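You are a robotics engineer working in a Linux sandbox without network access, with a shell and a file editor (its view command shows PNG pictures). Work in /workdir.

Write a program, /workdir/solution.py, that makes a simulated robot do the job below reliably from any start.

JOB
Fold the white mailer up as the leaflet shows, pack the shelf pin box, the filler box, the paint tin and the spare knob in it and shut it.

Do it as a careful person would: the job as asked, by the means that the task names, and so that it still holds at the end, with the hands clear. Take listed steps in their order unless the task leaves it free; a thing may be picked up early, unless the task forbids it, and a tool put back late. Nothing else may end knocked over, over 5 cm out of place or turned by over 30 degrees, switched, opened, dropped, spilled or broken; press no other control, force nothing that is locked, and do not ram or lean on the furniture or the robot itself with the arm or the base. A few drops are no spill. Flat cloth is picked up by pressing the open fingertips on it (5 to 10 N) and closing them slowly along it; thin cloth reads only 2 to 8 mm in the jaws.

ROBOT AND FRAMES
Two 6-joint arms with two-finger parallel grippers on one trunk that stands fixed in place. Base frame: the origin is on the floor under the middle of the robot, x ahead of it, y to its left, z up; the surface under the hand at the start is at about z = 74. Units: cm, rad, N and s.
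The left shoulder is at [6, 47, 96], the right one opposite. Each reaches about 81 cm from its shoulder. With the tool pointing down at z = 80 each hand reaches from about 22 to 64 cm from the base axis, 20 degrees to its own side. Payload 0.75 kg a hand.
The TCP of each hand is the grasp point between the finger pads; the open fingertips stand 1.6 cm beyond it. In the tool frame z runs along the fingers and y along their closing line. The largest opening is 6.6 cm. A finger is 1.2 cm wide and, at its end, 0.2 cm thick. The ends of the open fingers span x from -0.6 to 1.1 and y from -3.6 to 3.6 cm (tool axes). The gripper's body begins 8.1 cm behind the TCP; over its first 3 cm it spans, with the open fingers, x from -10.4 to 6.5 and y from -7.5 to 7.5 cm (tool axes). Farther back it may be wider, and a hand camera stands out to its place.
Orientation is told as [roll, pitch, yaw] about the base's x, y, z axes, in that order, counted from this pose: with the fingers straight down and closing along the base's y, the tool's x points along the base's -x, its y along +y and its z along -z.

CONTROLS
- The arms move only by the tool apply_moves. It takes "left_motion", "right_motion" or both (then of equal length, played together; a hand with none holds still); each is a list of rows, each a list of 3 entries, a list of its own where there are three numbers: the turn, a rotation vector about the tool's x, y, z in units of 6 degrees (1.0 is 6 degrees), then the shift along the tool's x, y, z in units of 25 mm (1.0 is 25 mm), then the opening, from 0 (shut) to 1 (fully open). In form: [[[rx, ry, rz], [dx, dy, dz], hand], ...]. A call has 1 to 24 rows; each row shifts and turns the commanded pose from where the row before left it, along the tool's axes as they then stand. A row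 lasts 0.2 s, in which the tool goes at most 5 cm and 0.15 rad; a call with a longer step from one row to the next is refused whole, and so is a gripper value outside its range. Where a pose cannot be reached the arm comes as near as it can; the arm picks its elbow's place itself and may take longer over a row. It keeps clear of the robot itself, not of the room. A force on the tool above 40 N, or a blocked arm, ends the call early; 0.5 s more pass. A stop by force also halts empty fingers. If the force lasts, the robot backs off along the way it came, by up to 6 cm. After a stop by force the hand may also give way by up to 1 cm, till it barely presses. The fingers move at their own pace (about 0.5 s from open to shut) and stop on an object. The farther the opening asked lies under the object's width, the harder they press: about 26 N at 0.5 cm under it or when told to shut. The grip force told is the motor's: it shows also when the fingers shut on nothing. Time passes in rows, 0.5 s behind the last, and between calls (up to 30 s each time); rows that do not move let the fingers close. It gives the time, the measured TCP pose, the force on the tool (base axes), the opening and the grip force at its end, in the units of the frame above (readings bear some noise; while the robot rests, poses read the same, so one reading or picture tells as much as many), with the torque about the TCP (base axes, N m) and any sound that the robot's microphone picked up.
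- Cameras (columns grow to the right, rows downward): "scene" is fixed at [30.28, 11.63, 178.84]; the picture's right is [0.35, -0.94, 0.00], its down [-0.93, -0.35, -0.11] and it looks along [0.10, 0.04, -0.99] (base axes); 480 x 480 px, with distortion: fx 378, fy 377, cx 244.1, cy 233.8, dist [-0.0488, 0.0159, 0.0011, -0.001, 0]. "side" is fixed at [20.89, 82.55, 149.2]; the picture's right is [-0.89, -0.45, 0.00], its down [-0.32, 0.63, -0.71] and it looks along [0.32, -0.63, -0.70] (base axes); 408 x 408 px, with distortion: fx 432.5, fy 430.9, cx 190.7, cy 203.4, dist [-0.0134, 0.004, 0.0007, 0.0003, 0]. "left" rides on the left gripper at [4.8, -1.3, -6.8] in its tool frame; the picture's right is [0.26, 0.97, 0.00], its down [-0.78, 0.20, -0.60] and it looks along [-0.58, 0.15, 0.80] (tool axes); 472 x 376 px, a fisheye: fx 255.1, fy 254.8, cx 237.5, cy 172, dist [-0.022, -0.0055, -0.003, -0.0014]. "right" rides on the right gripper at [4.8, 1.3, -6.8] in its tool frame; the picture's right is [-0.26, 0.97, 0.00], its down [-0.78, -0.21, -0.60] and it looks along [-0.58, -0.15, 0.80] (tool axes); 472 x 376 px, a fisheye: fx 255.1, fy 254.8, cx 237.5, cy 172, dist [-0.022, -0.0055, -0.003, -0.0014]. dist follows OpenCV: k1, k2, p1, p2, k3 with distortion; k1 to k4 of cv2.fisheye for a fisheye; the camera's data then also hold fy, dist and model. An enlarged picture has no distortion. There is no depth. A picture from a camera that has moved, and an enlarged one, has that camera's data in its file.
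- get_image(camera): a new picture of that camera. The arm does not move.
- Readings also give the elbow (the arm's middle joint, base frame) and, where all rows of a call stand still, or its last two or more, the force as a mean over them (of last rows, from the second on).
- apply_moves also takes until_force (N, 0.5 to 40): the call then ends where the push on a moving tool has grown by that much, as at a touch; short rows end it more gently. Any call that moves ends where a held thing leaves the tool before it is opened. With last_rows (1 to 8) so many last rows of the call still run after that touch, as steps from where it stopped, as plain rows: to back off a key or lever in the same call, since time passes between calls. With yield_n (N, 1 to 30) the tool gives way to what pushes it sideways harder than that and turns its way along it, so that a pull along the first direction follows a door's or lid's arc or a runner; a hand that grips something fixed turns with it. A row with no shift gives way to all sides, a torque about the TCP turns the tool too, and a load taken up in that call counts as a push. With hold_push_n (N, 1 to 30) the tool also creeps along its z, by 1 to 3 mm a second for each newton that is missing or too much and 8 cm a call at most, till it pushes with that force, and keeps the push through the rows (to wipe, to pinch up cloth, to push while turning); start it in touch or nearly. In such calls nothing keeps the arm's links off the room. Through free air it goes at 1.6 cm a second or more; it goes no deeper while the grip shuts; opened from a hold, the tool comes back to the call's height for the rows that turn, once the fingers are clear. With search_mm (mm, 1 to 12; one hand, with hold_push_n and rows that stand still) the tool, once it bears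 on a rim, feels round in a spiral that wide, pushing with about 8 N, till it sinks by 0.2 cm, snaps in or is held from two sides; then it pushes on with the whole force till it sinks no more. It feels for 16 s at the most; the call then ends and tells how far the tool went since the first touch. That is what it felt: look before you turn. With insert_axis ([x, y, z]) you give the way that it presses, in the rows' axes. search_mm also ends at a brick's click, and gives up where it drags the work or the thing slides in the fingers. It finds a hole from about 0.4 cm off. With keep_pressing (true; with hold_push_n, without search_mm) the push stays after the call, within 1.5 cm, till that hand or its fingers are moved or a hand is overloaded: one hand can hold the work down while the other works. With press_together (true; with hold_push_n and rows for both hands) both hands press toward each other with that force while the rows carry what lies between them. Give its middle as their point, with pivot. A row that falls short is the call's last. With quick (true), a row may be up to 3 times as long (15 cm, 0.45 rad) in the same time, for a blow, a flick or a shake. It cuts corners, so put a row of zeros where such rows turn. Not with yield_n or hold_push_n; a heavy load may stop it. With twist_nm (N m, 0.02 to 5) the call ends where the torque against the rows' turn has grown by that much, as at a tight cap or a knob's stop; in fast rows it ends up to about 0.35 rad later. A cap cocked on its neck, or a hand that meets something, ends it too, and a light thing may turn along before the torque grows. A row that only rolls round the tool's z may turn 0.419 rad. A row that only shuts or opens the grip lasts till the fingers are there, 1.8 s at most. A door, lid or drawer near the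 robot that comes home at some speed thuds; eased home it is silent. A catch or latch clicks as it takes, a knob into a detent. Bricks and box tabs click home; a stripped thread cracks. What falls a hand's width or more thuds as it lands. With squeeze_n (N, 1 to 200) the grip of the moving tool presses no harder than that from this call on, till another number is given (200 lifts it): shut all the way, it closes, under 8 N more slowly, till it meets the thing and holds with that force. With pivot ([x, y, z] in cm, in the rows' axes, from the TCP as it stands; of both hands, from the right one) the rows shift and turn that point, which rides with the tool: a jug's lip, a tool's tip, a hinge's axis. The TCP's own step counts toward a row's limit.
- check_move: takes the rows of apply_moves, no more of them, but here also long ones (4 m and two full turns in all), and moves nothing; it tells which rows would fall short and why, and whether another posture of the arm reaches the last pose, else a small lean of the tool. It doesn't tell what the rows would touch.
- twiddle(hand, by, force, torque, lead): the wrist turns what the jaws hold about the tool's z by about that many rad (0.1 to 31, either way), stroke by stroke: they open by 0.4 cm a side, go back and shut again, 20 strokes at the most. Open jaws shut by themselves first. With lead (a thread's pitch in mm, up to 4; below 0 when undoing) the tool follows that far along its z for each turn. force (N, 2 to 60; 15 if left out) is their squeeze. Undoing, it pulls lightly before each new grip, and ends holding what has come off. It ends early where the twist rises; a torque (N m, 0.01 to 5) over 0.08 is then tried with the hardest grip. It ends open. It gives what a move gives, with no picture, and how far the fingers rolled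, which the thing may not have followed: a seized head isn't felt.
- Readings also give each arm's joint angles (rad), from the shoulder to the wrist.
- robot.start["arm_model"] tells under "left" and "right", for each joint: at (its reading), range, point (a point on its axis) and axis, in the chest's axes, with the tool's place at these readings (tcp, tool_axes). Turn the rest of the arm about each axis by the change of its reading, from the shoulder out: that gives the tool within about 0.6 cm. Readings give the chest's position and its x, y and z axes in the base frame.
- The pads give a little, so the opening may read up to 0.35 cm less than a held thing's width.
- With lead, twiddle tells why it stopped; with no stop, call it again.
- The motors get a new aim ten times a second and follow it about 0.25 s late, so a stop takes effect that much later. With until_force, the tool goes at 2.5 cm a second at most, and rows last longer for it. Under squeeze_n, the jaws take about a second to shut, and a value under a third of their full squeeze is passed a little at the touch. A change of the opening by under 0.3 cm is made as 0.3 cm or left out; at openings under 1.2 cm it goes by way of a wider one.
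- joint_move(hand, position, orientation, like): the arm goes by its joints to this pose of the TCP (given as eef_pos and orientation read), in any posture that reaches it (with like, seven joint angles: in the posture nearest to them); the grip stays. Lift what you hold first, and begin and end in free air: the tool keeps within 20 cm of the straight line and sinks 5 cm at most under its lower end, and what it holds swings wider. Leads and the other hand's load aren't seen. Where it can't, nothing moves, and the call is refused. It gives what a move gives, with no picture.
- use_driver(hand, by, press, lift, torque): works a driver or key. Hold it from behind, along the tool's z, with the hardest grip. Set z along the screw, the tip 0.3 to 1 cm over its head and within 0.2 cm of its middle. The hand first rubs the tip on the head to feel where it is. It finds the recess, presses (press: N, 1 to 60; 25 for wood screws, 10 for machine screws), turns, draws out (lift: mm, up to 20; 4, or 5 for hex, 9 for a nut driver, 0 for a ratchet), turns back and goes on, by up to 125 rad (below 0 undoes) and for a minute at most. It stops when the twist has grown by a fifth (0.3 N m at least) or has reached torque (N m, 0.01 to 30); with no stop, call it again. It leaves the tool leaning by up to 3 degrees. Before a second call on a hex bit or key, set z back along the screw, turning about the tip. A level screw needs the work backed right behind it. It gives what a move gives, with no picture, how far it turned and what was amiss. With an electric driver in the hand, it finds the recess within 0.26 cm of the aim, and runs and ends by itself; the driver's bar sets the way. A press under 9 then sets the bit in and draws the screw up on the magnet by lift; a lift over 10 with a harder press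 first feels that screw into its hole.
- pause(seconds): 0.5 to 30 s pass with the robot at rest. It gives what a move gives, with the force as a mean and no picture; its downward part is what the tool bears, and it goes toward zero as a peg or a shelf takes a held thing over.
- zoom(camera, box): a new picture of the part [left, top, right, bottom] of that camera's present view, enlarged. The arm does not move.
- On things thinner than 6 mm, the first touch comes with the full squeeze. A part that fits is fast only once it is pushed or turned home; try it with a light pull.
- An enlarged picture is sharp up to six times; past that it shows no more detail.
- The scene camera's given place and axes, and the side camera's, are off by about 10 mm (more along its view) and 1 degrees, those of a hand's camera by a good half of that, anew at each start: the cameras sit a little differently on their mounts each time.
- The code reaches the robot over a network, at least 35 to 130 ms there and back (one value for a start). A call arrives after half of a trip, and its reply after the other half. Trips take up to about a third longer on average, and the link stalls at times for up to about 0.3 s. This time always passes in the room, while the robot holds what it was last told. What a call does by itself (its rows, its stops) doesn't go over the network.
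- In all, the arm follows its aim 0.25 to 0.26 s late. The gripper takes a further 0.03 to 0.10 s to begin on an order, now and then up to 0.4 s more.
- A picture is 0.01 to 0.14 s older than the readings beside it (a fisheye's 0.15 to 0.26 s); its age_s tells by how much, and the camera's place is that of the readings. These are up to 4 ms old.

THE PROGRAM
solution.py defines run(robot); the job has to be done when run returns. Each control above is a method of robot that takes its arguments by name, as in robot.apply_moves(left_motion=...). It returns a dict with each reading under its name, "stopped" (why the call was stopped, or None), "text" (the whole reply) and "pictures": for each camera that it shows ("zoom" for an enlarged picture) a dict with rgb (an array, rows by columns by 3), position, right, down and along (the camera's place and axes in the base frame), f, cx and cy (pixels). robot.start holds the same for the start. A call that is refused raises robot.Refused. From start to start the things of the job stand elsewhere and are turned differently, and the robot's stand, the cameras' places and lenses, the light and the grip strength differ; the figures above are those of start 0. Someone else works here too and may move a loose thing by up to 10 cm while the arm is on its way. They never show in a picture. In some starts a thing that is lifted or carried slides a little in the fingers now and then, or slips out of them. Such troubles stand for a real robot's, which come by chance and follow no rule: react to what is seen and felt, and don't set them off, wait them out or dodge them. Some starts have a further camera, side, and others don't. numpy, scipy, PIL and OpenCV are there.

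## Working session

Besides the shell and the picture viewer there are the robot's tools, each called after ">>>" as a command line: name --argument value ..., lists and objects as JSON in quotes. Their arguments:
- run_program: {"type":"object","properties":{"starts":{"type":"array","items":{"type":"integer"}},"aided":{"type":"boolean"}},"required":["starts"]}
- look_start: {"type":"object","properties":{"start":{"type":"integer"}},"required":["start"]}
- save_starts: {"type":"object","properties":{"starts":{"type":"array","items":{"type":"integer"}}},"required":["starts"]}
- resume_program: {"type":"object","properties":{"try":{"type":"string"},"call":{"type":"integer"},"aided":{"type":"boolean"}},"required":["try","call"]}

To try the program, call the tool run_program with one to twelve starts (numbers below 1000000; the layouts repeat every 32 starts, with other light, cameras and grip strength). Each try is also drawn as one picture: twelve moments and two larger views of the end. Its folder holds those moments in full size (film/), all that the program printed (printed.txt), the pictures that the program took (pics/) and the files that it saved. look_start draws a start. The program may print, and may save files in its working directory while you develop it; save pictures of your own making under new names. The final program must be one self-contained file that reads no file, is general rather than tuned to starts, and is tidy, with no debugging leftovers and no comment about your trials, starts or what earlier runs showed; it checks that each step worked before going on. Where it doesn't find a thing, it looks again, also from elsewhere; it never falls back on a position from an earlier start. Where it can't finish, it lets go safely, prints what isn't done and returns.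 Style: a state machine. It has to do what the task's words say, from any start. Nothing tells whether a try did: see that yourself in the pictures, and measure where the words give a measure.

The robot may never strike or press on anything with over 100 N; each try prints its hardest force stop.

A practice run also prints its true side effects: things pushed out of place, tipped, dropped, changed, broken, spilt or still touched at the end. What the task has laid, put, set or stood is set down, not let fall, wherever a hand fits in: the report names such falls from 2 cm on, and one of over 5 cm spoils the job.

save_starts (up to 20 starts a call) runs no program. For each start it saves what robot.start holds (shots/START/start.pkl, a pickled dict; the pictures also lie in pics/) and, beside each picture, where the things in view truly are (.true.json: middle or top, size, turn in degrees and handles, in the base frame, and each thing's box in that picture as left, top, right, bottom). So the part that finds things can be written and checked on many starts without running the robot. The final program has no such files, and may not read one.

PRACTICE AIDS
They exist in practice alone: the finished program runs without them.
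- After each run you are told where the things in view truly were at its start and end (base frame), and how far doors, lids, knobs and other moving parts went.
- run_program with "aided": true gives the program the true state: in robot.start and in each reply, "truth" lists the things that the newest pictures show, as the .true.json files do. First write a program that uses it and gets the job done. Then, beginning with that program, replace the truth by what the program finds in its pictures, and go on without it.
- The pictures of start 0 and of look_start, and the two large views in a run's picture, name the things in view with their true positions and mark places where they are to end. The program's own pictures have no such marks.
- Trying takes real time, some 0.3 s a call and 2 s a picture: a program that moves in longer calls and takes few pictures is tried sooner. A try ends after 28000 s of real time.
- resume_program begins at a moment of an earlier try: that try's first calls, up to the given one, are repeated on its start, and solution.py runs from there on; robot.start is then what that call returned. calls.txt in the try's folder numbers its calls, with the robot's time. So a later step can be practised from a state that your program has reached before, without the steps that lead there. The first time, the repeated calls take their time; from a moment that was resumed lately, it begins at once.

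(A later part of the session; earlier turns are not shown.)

View /workdir/tmp/a.png

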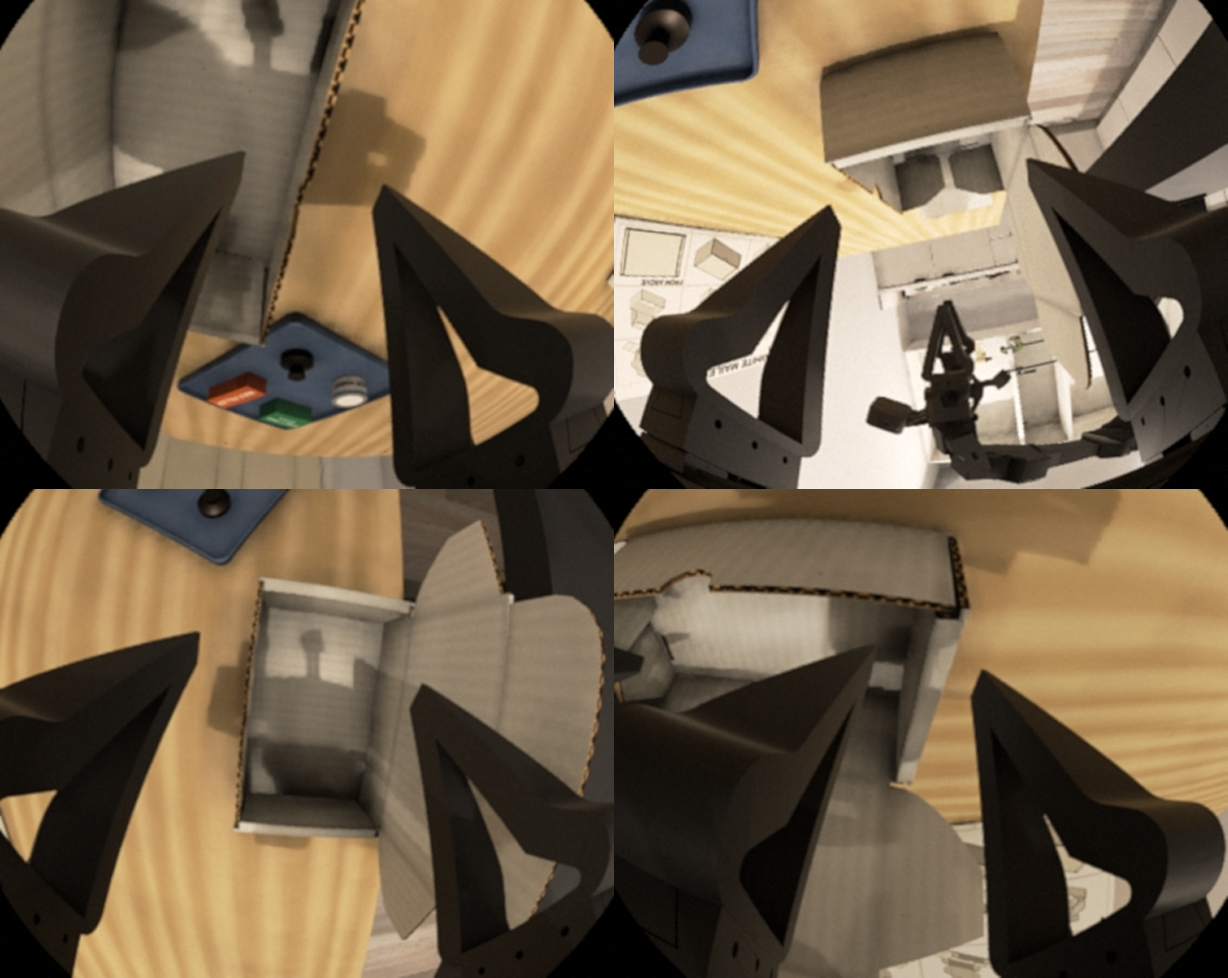

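```bash
cd /workdir; ls; wc -l src/*.py dev/*.py
```

```text
dev
log.txt
looks.pkl
pics
runs
shots
solution.py
src
start0
tmp
   204 src/10_kin.py
   127 src/20_model.py
   218 src/30_vision.py
   239 src/40_arm.py
    92 src/45_room.py
   123 src/50_plan.py
   358 src/60_hands.py
   192 src/70_fold.py
    22 dev/dbg.py
    16 dev/e1.py
    45 dev/e2.py
    14 dev/e3.py
    20 dev/e4.py
     5 dev/ed.py
    37 dev/fake.py
    49 dev/fcal.py
   104 dev/hook.py
   185 dev/lib0.py
    96 dev/lib1.py
    15 dev/mont.py
    19 dev/probe.py
     9 dev/state.py
    13 dev/t1.py
     5 dev/t10.py
    14 dev/t11.py
    22 dev/t12.py
     7 dev/t13.py
    21 dev/t14.py
    22 dev/t15.py
    10 dev/t16.py
    13 dev/t17.py
    13 dev/t18.py
     4 dev/t19.py
    16 dev/t2.py
    38 dev/t3.py
    22 dev/t4.py
    10 dev/t5.py
    11 dev/t6.py
    29 dev/t7.py
    19 dev/t8.py
    15 dev/t9.py
    14 dev/top.py
   158 dev/vis0.py
     8 dev/vl.py
  2673 total
```

```bash
cd /workdir; cat src/10_kin.py src/20_model.py src/30_vision.py
```

```text
"""Folds the white mailer, packs it and shuts it.

Lengths are in cm. A pose is a 4 x 4 matrix; a hand's pose is that of the point between its fingertips.
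The mailer's frame lies under the middle of its floor, with x along the box and y toward the lid.
"""
import copy
import itertools
import re

import cv2
import numpy as np
from scipy.spatial.transform import Rotation

DEG = np.pi / 180
EX, EY, EZ = np.eye(3)
TABLE = 74.0


# ---------------------------------------------------------------- geometry

def unit(v):
    v = np.asarray(v, float)
    return v / (np.linalg.norm(v, axis=-1, keepdims=True) + 1e-12)


def wrap(a):
    return (a + np.pi) % (2 * np.pi) - np.pi


def rot(v):
    v = np.asarray(v, float)
    return Rotation.from_rotvec(v.reshape(-1, 3)).as_matrix().reshape(*v.shape, 3)


def rotvec(R):
    return Rotation.from_matrix(R.reshape(-1, 3, 3)).as_rotvec().reshape(R.shape[:-1])


def spin(axis, angle):
    """Turns about the x, y or z axis (0, 1, 2)."""
    R = np.zeros(np.shape(angle) + (3, 3))
    i, j = (axis + 1) % 3, (axis + 2) % 3
    R[..., axis, axis] = 1
    R[..., i, i] = R[..., j, j] = np.cos(angle)
    R[..., j, i] = np.sin(angle)
    R[..., i, j] = -R[..., j, i]
    return R


def pose(R=np.eye(3), p=(0, 0, 0)):
    T = np.zeros(np.broadcast_shapes(np.shape(R)[:-2], np.shape(p)[:-1]) + (4, 4))
    T[..., :3, :3], T[..., :3, 3], T[..., 3, 3] = R, p, 1
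    return T


def shift(x=0., y=0., z=0.):
    return pose(p=(x, y, z))


def inv(T):
    R = np.swapaxes(T[..., :3, :3], -1, -2)
    return pose(R, -(R @ T[..., :3, 3:])[..., 0])


def apply(T, points):
    return np.asarray(points, float) @ np.swapaxes(T[..., :3, :3], -1, -2) + T[..., None, :3, 3]


def about(point, turn):
    R = rot(turn)
    return pose(R, point - R @ point)


def aimed(tip, fingers, closing):
    """A hand's pose from its tip, the way its fingers point and their closing line."""
    z = unit(fingers)
    y = unit(closing - z * (z @ closing))
    return pose(np.c_[np.cross(y, z), y, z], tip)


def on_table(spot):
    """The frame of a thing at spot = (x, y, yaw)."""
    spot = np.asarray(spot, float)
    return pose(spin(2, spot[..., 2]), spot * [1, 1, 0] + TABLE * EZ)


def gap_between(A, B):
    """The shift and the turn, in the outer axes, that take pose A to pose B."""
    return np.r_[B[:3, 3] - A[:3, 3], rotvec(B[:3, :3] @ A[:3, :3].T)]


def nudged(T, d):
    return pose(rot(d[3:]) @ T[..., :3, :3], T[..., :3, 3] + d[:3])


def between(A, B, step=1.5, turn=8 * DEG):
    """Poses on the straight way from A (left out) to B."""
    d = gap_between(A, B)
    n = int(max(np.linalg.norm(d[:3]) / step, np.linalg.norm(d[3:]) / turn)) + 1
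    return [nudged(A, d * (k + 1) / n) for k in range(n)]


FLIP = pose(spin(2, np.pi))


# ---------------------------------------------------------------- the arms' kinematics

SHOULDER = {'left': np.array([6., 47., 96.]), 'right': np.array([6., -47., 96.])}
UPPER, CRANK, FORE = np.hypot(5.955, 30), np.arctan2(5.955, 30), 30.
TIP = np.array([.3, 0, 1.6])
HAND = TIP + 19.98 * EZ
DOWN = np.diag([-1., 1., -1.])
JOINT_LOW = np.array([-2.9, -1.7, .55, -2.9, -1.72, -2.9])
JOINT_HIGH = np.array([2.9, 1.17, 2.95, 2.9, 2.1, 2.9])
STRAIGHT = .2    # a wrist bent by less cannot follow a path
OPEN = 6.59
FLANK = np.array([1.14, 0, -3.2])    # where the fingers' sides lie on an edge


def elbow_and_wrist(side, q):
    heading = np.stack([np.cos(q[..., 0]), np.sin(q[..., 0]), 0 * q[..., 0]], -1)
    a, b = q[..., 1:2] + CRANK, q[..., 1:2] + q[..., 2:3]
    elbow = SHOULDER[side] + UPPER * (np.sin(a) * heading + np.cos(a) * EZ)
    return elbow, elbow + FORE * (np.sin(b) * heading + np.cos(b) * EZ)


def forward(side, q):
    R = (spin(2, q[..., 0]) @ spin(1, q[..., 1] + q[..., 2]) @ spin(2, q[..., 3])
         @ spin(1, q[..., 4]) @ spin(2, q[..., 5]))
    return pose(R, elbow_and_wrist(side, q)[1] + R @ HAND)


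def inverse(side, T, wrist=1):
    """The joint angles for a pose, with the wrist bent down (1) or up (-1); the arm is stretched toward one too far."""
    d = T[..., :3, 3] - T[..., :3, :3] @ HAND - SHOULDER[side]
    waist = np.arctan2(d[..., 1], d[..., 0])
    bend = np.arccos(np.clip(((d ** 2).sum(-1) - UPPER ** 2 - FORE ** 2) / (2 * UPPER * FORE), -1, 1))
    lean = (np.arctan2(np.hypot(d[..., 0], d[..., 1]), d[..., 2])
            - np.arctan2(FORE * np.sin(bend), UPPER + FORE * np.cos(bend)))
    M = np.swapaxes(spin(2, waist) @ spin(1, lean + bend), -1, -2) @ T[..., :3, :3]
    return np.stack([waist, lean - CRANK, bend + CRANK, np.arctan2(wrist * M[..., 1, 2], wrist * M[..., 0, 2]),
                     wrist * np.arccos(np.clip(M[..., 2, 2], -1, 1)),
                     np.arctan2(wrist * M[..., 2, 1], -wrist * M[..., 2, 0])], -1)


def joint_room(q):
    """How far the joints are from the ends of their useful ranges."""
    return np.minimum(np.minimum(q - JOINT_LOW, JOINT_HIGH - q).min(-1), abs(q[..., 4]) - STRAIGHT)


def tip_jacobian(side, q):
    return (forward(side, q + 1e-5 * np.eye(6))[:, :3, 3] - forward(side, q)[:3, 3]).T / 1e-5


# ---------------------------------------------------------------- the hand's shape

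def hand_boxes(side):
    """Rail, depth camera, its bracket, hand camera and wrist, as low and high corners."""
    y = (-2.6, 0) if side == 'left' else (0, 2.6)
    return np.array([[(-2.8, -7.5, -12.1), (1.7, 7.5, -9.7)], [(-10.7, -2.2, -14.6), (-5.8, 2.2, -10.9)],
                     [(-6, -2, -16), (0, 2, -12)], [(3.2, y[0], -11.1), (6.2, y[1], -8.4)],
                     [(-3.5, -3.5, -23), (3, 3.5, -12)]])


def body_distance(side, points):
    """From points in the hand's frame to the hand without its fingers."""
    nearest = np.inf
    for low, high in hand_boxes(side):
        out = np.maximum(low - points, points - high)
        nearest = np.minimum(nearest, np.linalg.norm(np.maximum(out, 0), axis=-1) + np.minimum(out.max(-1), 0))
    return nearest


def finger_distance(points, gap):
    x, y, back = points[..., 0], abs(points[..., 1]) - gap / 2, -points[..., 2]
    depth = np.clip(back, 0, 6.5)
    out = np.stack([np.maximum(x - .5 - .2 * depth, -x - .5 - .35 * depth),
                    np.maximum(.096 * depth - y, y - .2 - .42 * depth), np.maximum(-back, back - 10)], -1)
    return np.linalg.norm(np.maximum(out, 0), axis=-1) + np.minimum(out.max(-1), 0)


def body_corners(side):
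    return np.array([[box[i, 0], box[j, 1], box[k, 2]] for box in hand_boxes(side)
                     for i in (0, 1) for j in (0, 1) for k in (0, 1)])


def finger_corners(gap):
    return np.array([[x, s * (gap / 2 + y), z] for s in (1, -1)
                     for x, y, z in ((-.5, 0, 0), (.5, 0, 0), (-2.2, 2.9, -6.5), (1.5, 2.9, -6.5))])


def arm_outline(side, q, gap):
    """Points on an arm and its hand, for the other arm to keep clear of."""
    elbow, wrist = elbow_and_wrist(side, q)
    corners = np.vstack([body_corners(side), finger_corners(gap)])
    spine = np.vstack([np.linspace(SHOULDER[side], elbow, 8), np.linspace(elbow, wrist, 10)])
    return np.vstack([apply(forward(side, q), corners), *(spine + 4 * e for e in np.vstack([np.eye(3), -np.eye(3)]))])


def segment_distance(a, b, points):
    d = (b - a)[..., None, :]
    r = points - a[..., None, :]
    t = np.clip((r * d).sum(-1) / (d * d).sum(-1), 0, 1)
    return np.linalg.norm(r - t[..., None] * d, axis=-1)


# ---------------------------------------------------------------- the mailer

HALF = .15


class Panel:
    """A piece of the blank, as it lies when flat: its crease, its cut edges and its outline."""

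    def __init__(self, parent, crease, out, cuts, outline=None):
        self.parent = parent
        self.crease = np.array([*crease, HALF])
        self.out = np.array([*out, 0.])
        self.axis = np.cross(self.out, EZ)
        self.cuts = [np.array(c, float) for c in cuts]
        corners = np.vstack(self.cuts) if outline is None else np.array(outline)
        self.outline = cv2.convexHull(corners.astype(np.float32))[:, 0].astype(float)


def make_panels():
    def mirror(line, sx, sy):
        return [(sx * x, sy * y) for x, y in (line if sx * sy > 0 else line[::-1])]

    def oblong(x0, x1, y0, y1):
        return [(x0, y0), (x1, y0), (x1, y1), (x0, y1)]

    slot = [(7.97, 1.72), (7.97, 3.98), (8.43, 3.98), (8.43, 1.72), (7.97, 1.72)]
    notch = [(-1.08 * np.cos(t), -11.2 + 1.08 * np.sin(t)) for t in np.linspace(0, np.pi, 7)]
    tuck = [(7.31, 21.85), (7.27, 25.03), (6.96, 25.97), (6.12, 26.76), (5.04, 27.05)]
    ear = [(8.6, 5.77), (13.16, 5.77), (13.53, 6.14), (13.54, 9.44), (11.05, 10.86), (8.6, 11.04)]
    wing = [(7.82, 11.57), (8.7, 11.77), (9.75, 12.38), (10.75, 13.31), (11.77, 14.61), (12.66, 16),
            (12.68, 19.42), (7.82, 21.13)]
    inner = [(20.99, 1.98), (21.28, 2.07), (21.28, 3.6), (20.99, 3.69), (20.99, 4.83), (15.31, 5.12)]
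    panels = {
        'floor': Panel(None, (0, 0), (1, 0), [mirror(slot, a, b) for a in (1, -1) for b in (1, -1)],
                       oblong(-8.83, 8.83, -5.4, 5.4)),
        'front': Panel('floor', (0, -5.4), (0, -1), [[(-8.5, -11.2), *notch, (8.5, -11.2)]],
                       oblong(-8.5, 8.5, -11.2, -5.4)),
        'back': Panel('floor', (0, 5.4), (0, 1), [], oblong(-8.5, 8.5, 5.4, 11.2)),
        'lid': Panel('back', (0, 11.2), (0, 1), [], oblong(-7.75, 7.75, 11.2, 21.7)),
        'tuck': Panel('lid', (0, 21.7), (0, 1), [tuck + mirror(tuck, -1, 1)])}
    for s, n in ((1, 'R'), (-1, 'L')):
        panels['front ear ' + n] = Panel('front', (s * 8.49, -8), (s, 0), [mirror(ear, s, -1)])
        panels['back ear ' + n] = Panel('back', (s * 8.49, 8), (s, 0), [mirror(ear, s, 1)])
        panels['wing ' + n] = Panel('lid', (s * 7.75, 16), (s, 0), [mirror(wing, s, 1)])
        panels['outer ' + n] = Panel('floor', (s * 8.83, 0), (s, 0),
                                     [mirror([(14.64, 5.55), (8.83, 5.55)], s, b) for b in (1, -1)])
        panels['top ' + n] = Panel('outer ' + n, (s * 14.64, 0), (s, 0), [], oblong(s * 14.64, s * 15.31, -5.15, 5.15))
        panels['inner ' + n] = Panel('top ' + n, (s * 15.31, 0), (s, 0), [mirror(mirror(inner, 1, -1) + inner, s, 1)])
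    return panels


PANELS = make_panels()
NAMES = list(PANELS)
INDEX = {name: i for i, name in enumerate(NAMES)}
SIGN = {'R': 1, 'L': -1}


def carried_by(name):
    """Which panels turn along when this one's crease is folded."""
    def hangs(n):
        return n == name or n is not None and hangs(PANELS[n].parent)
    return np.array([hangs(n) for n in NAMES])


CARRIED = np.array([carried_by(name) for name in NAMES])


def placed(angles):
    """Each panel's move from the flat blank into the mailer's frame; angles in degrees by name."""
    moves = [np.eye(4)]
    for name in NAMES[1:]:
        p = PANELS[name]
        moves.append(moves[INDEX[p.parent]] @ about(p.crease, p.axis * angles.get(name, 0.) * DEG))
    return np.array(moves)


def moved(moves, points, owner):
    return np.einsum('nij,nj->ni', moves[owner, :3, :3], points) + moves[owner, :3, 3]


def within(outline, xy, margin=0.):
    edge = unit(np.roll(outline, -1, 0) - outline)
    return (edge[:, 0] * (xy[:, None, 1] - outline[:, 1]) - edge[:, 1] * (xy[:, None, 0] - outline[:, 0]) >= margin).all(1)


def along_lines(lines, step):
    """Points on lines of the flat blank, with the outward normals there."""
    points, normals = [], []
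    for line in lines:
        for a, b in zip(line[:-1], line[1:]):
            length = np.linalg.norm(b - a)
            if length > .4:
                n = max(1, int(length / step))
                points += [[*(a + (k + .5) / n * (b - a)), HALF] for k in range(n)]
                normals += [[(b - a)[1] / length, (a - b)[0] / length, 0]] * n
    return np.reshape(points, (-1, 3)), np.reshape(normals, (-1, 3))


def card_points(step):
    """Points all over the card, and the panel of each."""
    grid = np.stack(np.meshgrid(np.arange(-21, 21.1, step), np.arange(-11, 27, step)), -1).reshape(-1, 2)
    parts = [np.vstack([np.insert(grid[within(p.outline, grid, .3)], 2, HALF, 1), np.insert(p.outline, 2, HALF, 1),
                        along_lines([np.vstack([p.outline, p.outline[:1]])], step * .7)[0]]) for p in PANELS.values()]
    return np.vstack(parts), np.repeat(np.arange(len(parts)), [len(p) for p in parts])


CARD, CARD_OWNER = card_points(1.5)


def card(angles):
    return moved(placed(angles), CARD, CARD_OWNER)


def faces(angles):
    return [apply(move, np.insert(panel.outline, 2, HALF, 1)) for move, panel in zip(placed(angles), PANELS.values())]


def on_panel(name, tip, toward_wrist):
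    """The hand's pose, on the flat blank, for a pinch of that panel by its faces."""
    return aimed([*tip, HALF], -np.array([*toward_wrist, 0.]), EZ)


def sprung_back(angle):
    """Where a crease comes to rest after it was held at this angle."""
    return max(0., min(angle - 16, .59 * angle))


# ---------------------------------------------------------------- pictures

def lens(picture, points):
    """The pixels of points given in the camera's axes."""
    x, y, z = np.moveaxis(points, -1, 0)
    model, k = picture.get('model'), picture.get('dist')
    if model == 'fisheye':
        r = np.hypot(x, y) + 1e-9
        t = np.minimum(np.arctan2(r, z), 1.45)
        scale = t * np.polyval([k[3], k[2], k[1], k[0], 1], t * t) / r
        u, v = x * scale, y * scale
    else:
        u, v = x / np.maximum(z, 1e-3), y / np.maximum(z, 1e-3)
        if k is not None:
            r2 = np.minimum(u * u + v * v, 2)
            scale = np.polyval([k[4], k[1], k[0], 1], r2)
            u, v = (u * scale + 2 * k[2] * u * v + k[3] * (r2 + 2 * u * u),
                    v * scale + k[2] * (r2 + 2 * v * v) + 2 * k[3] * u * v)
    return np.stack([picture['cx'] + picture['f'] * u, picture['cy'] + picture.get('fy', picture['f']) * v], -1)


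def camera_pose(data):
    u, _, vt = np.linalg.svd(np.c_[data['right'], data['down'], data['along']])
    return pose(u @ vt, data['position'])


def project(picture, camera, points):
    return lens(picture, (points - camera[:3, 3]) @ camera[:3, :3])


def sample(image, pixels):
    flat = pixels.reshape(-1, 2).astype(np.float32)
    padded = np.vstack([flat, np.zeros((512 - len(flat) % 512, 2), np.float32)]).reshape(-1, 512, 2)
    values = cv2.remap(image, padded, None, cv2.INTER_LINEAR, borderMode=cv2.BORDER_REPLICATE)
    return values.reshape(-1, *image.shape[2:])[:len(flat)].reshape(*pixels.shape[:-1], *image.shape[2:])


def disc(size):
    return cv2.getStructuringElement(cv2.MORPH_ELLIPSE, (size, size))


def clear_of_robot(rgb):
    """1 where the picture shows neither the black robot nor its own border."""
    bright = rgb.max(2)
    dark = (bright < .3 * np.percentile(bright, 90)).astype(np.uint8)
    clear = 1 - cv2.dilate(cv2.morphologyEx(dark, cv2.MORPH_OPEN, disc(11)), disc(9))
    clear[:3] = clear[-3:] = clear[:, :3] = clear[:, -3:] = 0
    return clear.astype(np.float32)


def across(pixels, along, outward):
    """Unit normals of lines in the picture, pointing to the outward side."""
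    n = unit((along - pixels)[:, ::-1] * [1, -1])
    return n * np.where(((outward - pixels) * n).sum(1) < 0, -1, 1)[:, None]


def brightness_falls(image, clear, pixels, normals, reach):
    """The best fall in brightness along each normal: its offset in pixels and its strength."""
    s = np.arange(-reach - 1.5, reach + 1.6, .5)
    line = pixels[:, None] + s[:, None] * normals[:, None]
    values = sample(image, line)
    fall, s = values[:, :-4] - values[:, 4:], s[2:-2]
    strength = fall / (values[:, :-4] + 12) * (sample(clear, line[:, 2:-2]) > .99)
    peak = (fall[:, 1:-1] >= fall[:, :-2]) & (fall[:, 1:-1] > fall[:, 2:])
    score = np.where(peak, np.minimum(strength[:, 1:-1], .35) * np.exp(-.5 * (s[1:-1] / reach) ** 2), 0)
    i, row = score.argmax(1) + 1, np.arange(len(pixels))
    a, b, c = fall[row, i - 1], fall[row, i], fall[row, i + 1]
    return s[i] + .25 * np.clip((a - c) / (a - 2 * b + c - 1e-6), -1, 1), np.where(score.max(1) > 0, strength[row, i], 0)


def robust_step(J, misfit, weight, scale, z):
    """A step of robust least squares for values z with a unit prior; gives the new z and its covariance."""
    step = np.zeros(len(z))
    for _ in range(3):
        w = weight / (1 + ((misfit - J @ step) / scale) ** 2) ** 2 / scale ** 2
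        H = (J.T * w) @ J + np.eye(len(z))
        step = np.linalg.solve(H, (J.T * w) @ misfit - z)
    return z + step, np.linalg.inv(H)


def find_mount(picture, side, gap):
    """A hand camera's pose in its hand's frame, from the outline of the open fingers."""
    s = 1 if side == 'left' else -1
    nominal = camera_pose(dict(position=np.array([4.8, -1.3 * s, -6.8]) - TIP, right=[.26 * s, .97, 0],
                               down=[-.78, .205 * s, -.6], along=[-.58, .15 * s, .8]))
    lines = [((-.34, 0, 0), (.34, 0, 0), (0, -1, 0)), ((-.557, .019, -.2), (-2.593, .576, -6), (-1, -1, 0)),
             ((.571, .382, -.4), (1.243, 1.714, -3.6), (1, 0, .3))]
    points, along, outward = (np.vstack(part) for part in zip(*[
        (np.linspace(a, b, 12) * [1, y, 1] + [0, y * gap / 2, 0], np.tile(np.subtract(b, a) * [1, y, 1], (12, 1)),
         np.tile(np.multiply(n, [1, y, 1]), (12, 1))) for y in (1, -1) for a, b, n in lines]))
    image = picture['rgb'].max(2).astype(np.float32)
    spread = np.r_[[.6] * 3, [.6 * DEG] * 3]

    def see(z, where=points):
        return project(picture, nudged(nominal, z * spread), where)

    z = np.zeros(6)
    normals = -across(see(z), see(z, points + .01 * along), see(z, points + .01 * outward))
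    grid = np.stack(np.meshgrid(*[np.arange(-1.8, 1.81, .2)] * 3), -1).reshape(-1, 3)
    pixels = project(picture, nominal, points - grid[:, None])
    level = np.log(cv2.GaussianBlur(image, (0, 0), 1.5) + 15)
    contrast = np.minimum(sample(level, pixels - 4 * normals) - sample(level, pixels + 4 * normals), .8)
    z[:3] = grid[contrast.sum(1).argmax()] / spread[:3]
    for reach in (8, 8, 5, 5, 3, 3):
        pixels = see(z)
        offset, strength = brightness_falls(image, np.ones_like(image), pixels, normals, reach)
        J = np.stack([((see(z + e) - pixels) * normals).sum(1) / .01 for e in .01 * np.eye(6)], 1)
        z, _ = robust_step(J, offset, strength > .2, max(.6, reach / 2 - 1), z)
    return nudged(nominal, z * spread)


# ---------------------------------------------------------------- the mailer in a picture

def edge_points():
    parts = [along_lines(p.cuts, .35) for p in PANELS.values()]
    return (np.vstack([p[0] for p in parts]), np.vstack([p[1] for p in parts]),
            np.repeat(np.arange(len(parts)), [len(p[0]) for p in parts]))


EDGE, EDGE_NORMAL, EDGE_OWNER = edge_points()


def ray_hits(moves, eye, points):
    """Where along the rays from the eye (0) through the points (1) each panel is met; inf where it is not."""
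    hits = np.full((len(NAMES), len(points)), np.inf)
    for i, panel in enumerate(PANELS.values()):
        R, p = moves[i, :3, :3], moves[i, :3, 3]
        start, ray = (eye - p) @ R, (points - eye) @ R
        for z in (0, 2 * HALF):
            t = (z - start[2]) / (ray[:, 2] + 1e-12)
            met = within(panel.outline, start[:2] + t[:, None] * ray[:, :2]) & (t > 0)
            hits[i] = np.where(met, np.minimum(hits[i], t), hits[i])
    return hits


class EdgeFit:
    """Fits the mailer's cut edges to a picture.

    Its values z, each with a unit prior, are the mailer's slide and turn on the table,
    the camera's shift and its turn about a pivot, and the creases' angles.
    """

    def __init__(self, picture, camera, pivot, angles, spread):
        self.picture, self.camera, self.pivot, self.angles, self.spread = picture, camera, pivot, angles, spread
        self.image = cv2.GaussianBlur(picture['rgb'][..., 2].astype(np.float32), (0, 0), .6)
        self.level = np.log(cv2.GaussianBlur(self.image, (0, 0), 2.5) + 15)
        self.clear = clear_of_robot(picture['rgb'])

    def state(self, z):
        """The move that corrects the camera's pose in the mailer's frame, and the angles."""
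        x = z * self.spread
        move = pose(spin(2, x[2]), [x[0], x[1], 0]) @ pose(p=x[3:6]) @ about(self.pivot, x[6:9])
        return move, {name: self.angles[name] + d / DEG for name, d in zip(NAMES[1:], x[9:])}

    def view(self, z):
        """The edge points in sight: their pixels, normals, weights, and how the pixels move with z."""
        move, angles = self.state(z)
        camera, moves = move @ self.camera, placed(angles)
        eye, up = camera[:3, 3], moves[EDGE_OWNER, :3, 2]
        points = moved(moves, EDGE, EDGE_OWNER)
        facing = (unit(eye - points) * up).sum(1)
        points += up * HALF * np.sign(facing)[:, None]
        hits = ray_hits(moves, eye, points)
        hits[EDGE_OWNER, np.arange(len(points))] = np.inf
        pixels = project(self.picture, camera, points)
        seen = (hits.min(0) > .995) & (abs(facing) > .12) & (sample(self.clear, pixels) > .99)
        outward = np.einsum('nij,nj->ni', moves[EDGE_OWNER, :3, :3], EDGE_NORMAL)
        seen &= unit(points - eye) @ camera[:3, 2] > .15
        seen &= np.isinf(hits.min(0)) | ((unit(eye - points) * outward).sum(1) > .2)    # over card, only the dark cut shows
        points, pixels, owner, outward = points[seen], pixels[seen], EDGE_OWNER[seen], outward[seen]
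        slope = np.stack([project(self.picture, camera, points + .01 * e) - pixels for e in np.eye(3)], -1) / .01
        along = np.einsum('nij,nj->ni', slope, np.cross(up[seen], outward))
        normals = across(pixels, pixels + along, pixels + np.einsum('nij,nj->ni', slope, outward))
        pivot = apply(move, [self.pivot])[0]
        flow = [0 * points - EX, 0 * points - EY, np.cross(points, EZ)]
        flow += [0 * points - move[:3, i] for i in range(3)] + [np.cross(points - pivot, move[:3, i]) for i in range(3)]
        for i, panel in enumerate(PANELS.values()):
            if i:
                arm = points - apply(moves[i], [panel.crease])
                flow.append(np.cross(moves[i, :3, :3] @ panel.axis, arm) * CARRIED[i, owner, None])
        J = np.einsum('nij,knj->nik', slope, np.array(flow)) * self.spread
        return pixels, normals, np.clip(np.linalg.norm(along, axis=1) * .35 / 4, 0, 1), J, owner

    def guesses(self, z0):
        """The best of many random values around z0, judged by the contrast across the edges."""
        pixels, normals, weight, J, _ = self.view(z0)
        if len(pixels) < 20:
            return []
        every = slice(None, None, len(pixels) // 250 + 1)
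        pixels, normals, weight, J = pixels[every], normals[every], weight[every] * every.step, J[every]
        rng = np.random.default_rng(0)
        Z = rng.normal(size=(3000, len(z0))) * 1.2 - z0
        for k in range(4):
            at = pixels + np.moveaxis(J @ Z.T, -1, 0)
            contrast = np.clip(sample(self.level, at - 4 * normals) - sample(self.level, at + 4 * normals), 0, .6)
            score = contrast * sample(self.clear, at) @ weight - .15 * ((Z + z0) ** 2).sum(1)
            best = Z[np.argsort(-score)[:25]]
            Z = np.vstack([best, np.repeat(best, 40, 0) + rng.normal(size=(1000, len(z0))) * .4 / (k + 1)])
        return [z0 + best[i] for i in (0, 10, 24)]

    def refine(self, z):
        for reach in (12, 8, 5, 5, 3, 3, 2, 2):
            pixels, normals, weight, J, owner = self.view(z)
            if len(pixels) < 20:
                return None
            offset, strength = brightness_falls(self.image, self.clear, pixels, normals, reach)
            found = weight * np.clip((strength - .06) / .12, 0, 1)
            z, covariance = robust_step(np.einsum('ni,nik->nk', normals, J), offset, found / 4, max(.7, reach / 2.5), z)
        good = found * np.exp(-offset ** 2)
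        return dict(z=z, covariance=covariance * np.outer(self.spread, self.spread), pixels=pixels, good=good, weight=weight, owner=owner,
                    share=good.sum() / weight.sum(), score=good.sum() - .3 * weight.sum() - .5 * z @ z)

    def solve(self):
        start = np.zeros(len(self.spread))
        fits = [fit for fit in map(self.refine, [start] + self.guesses(start)) if fit]
        return max(fits, key=lambda fit: fit['score'], default=None)
```

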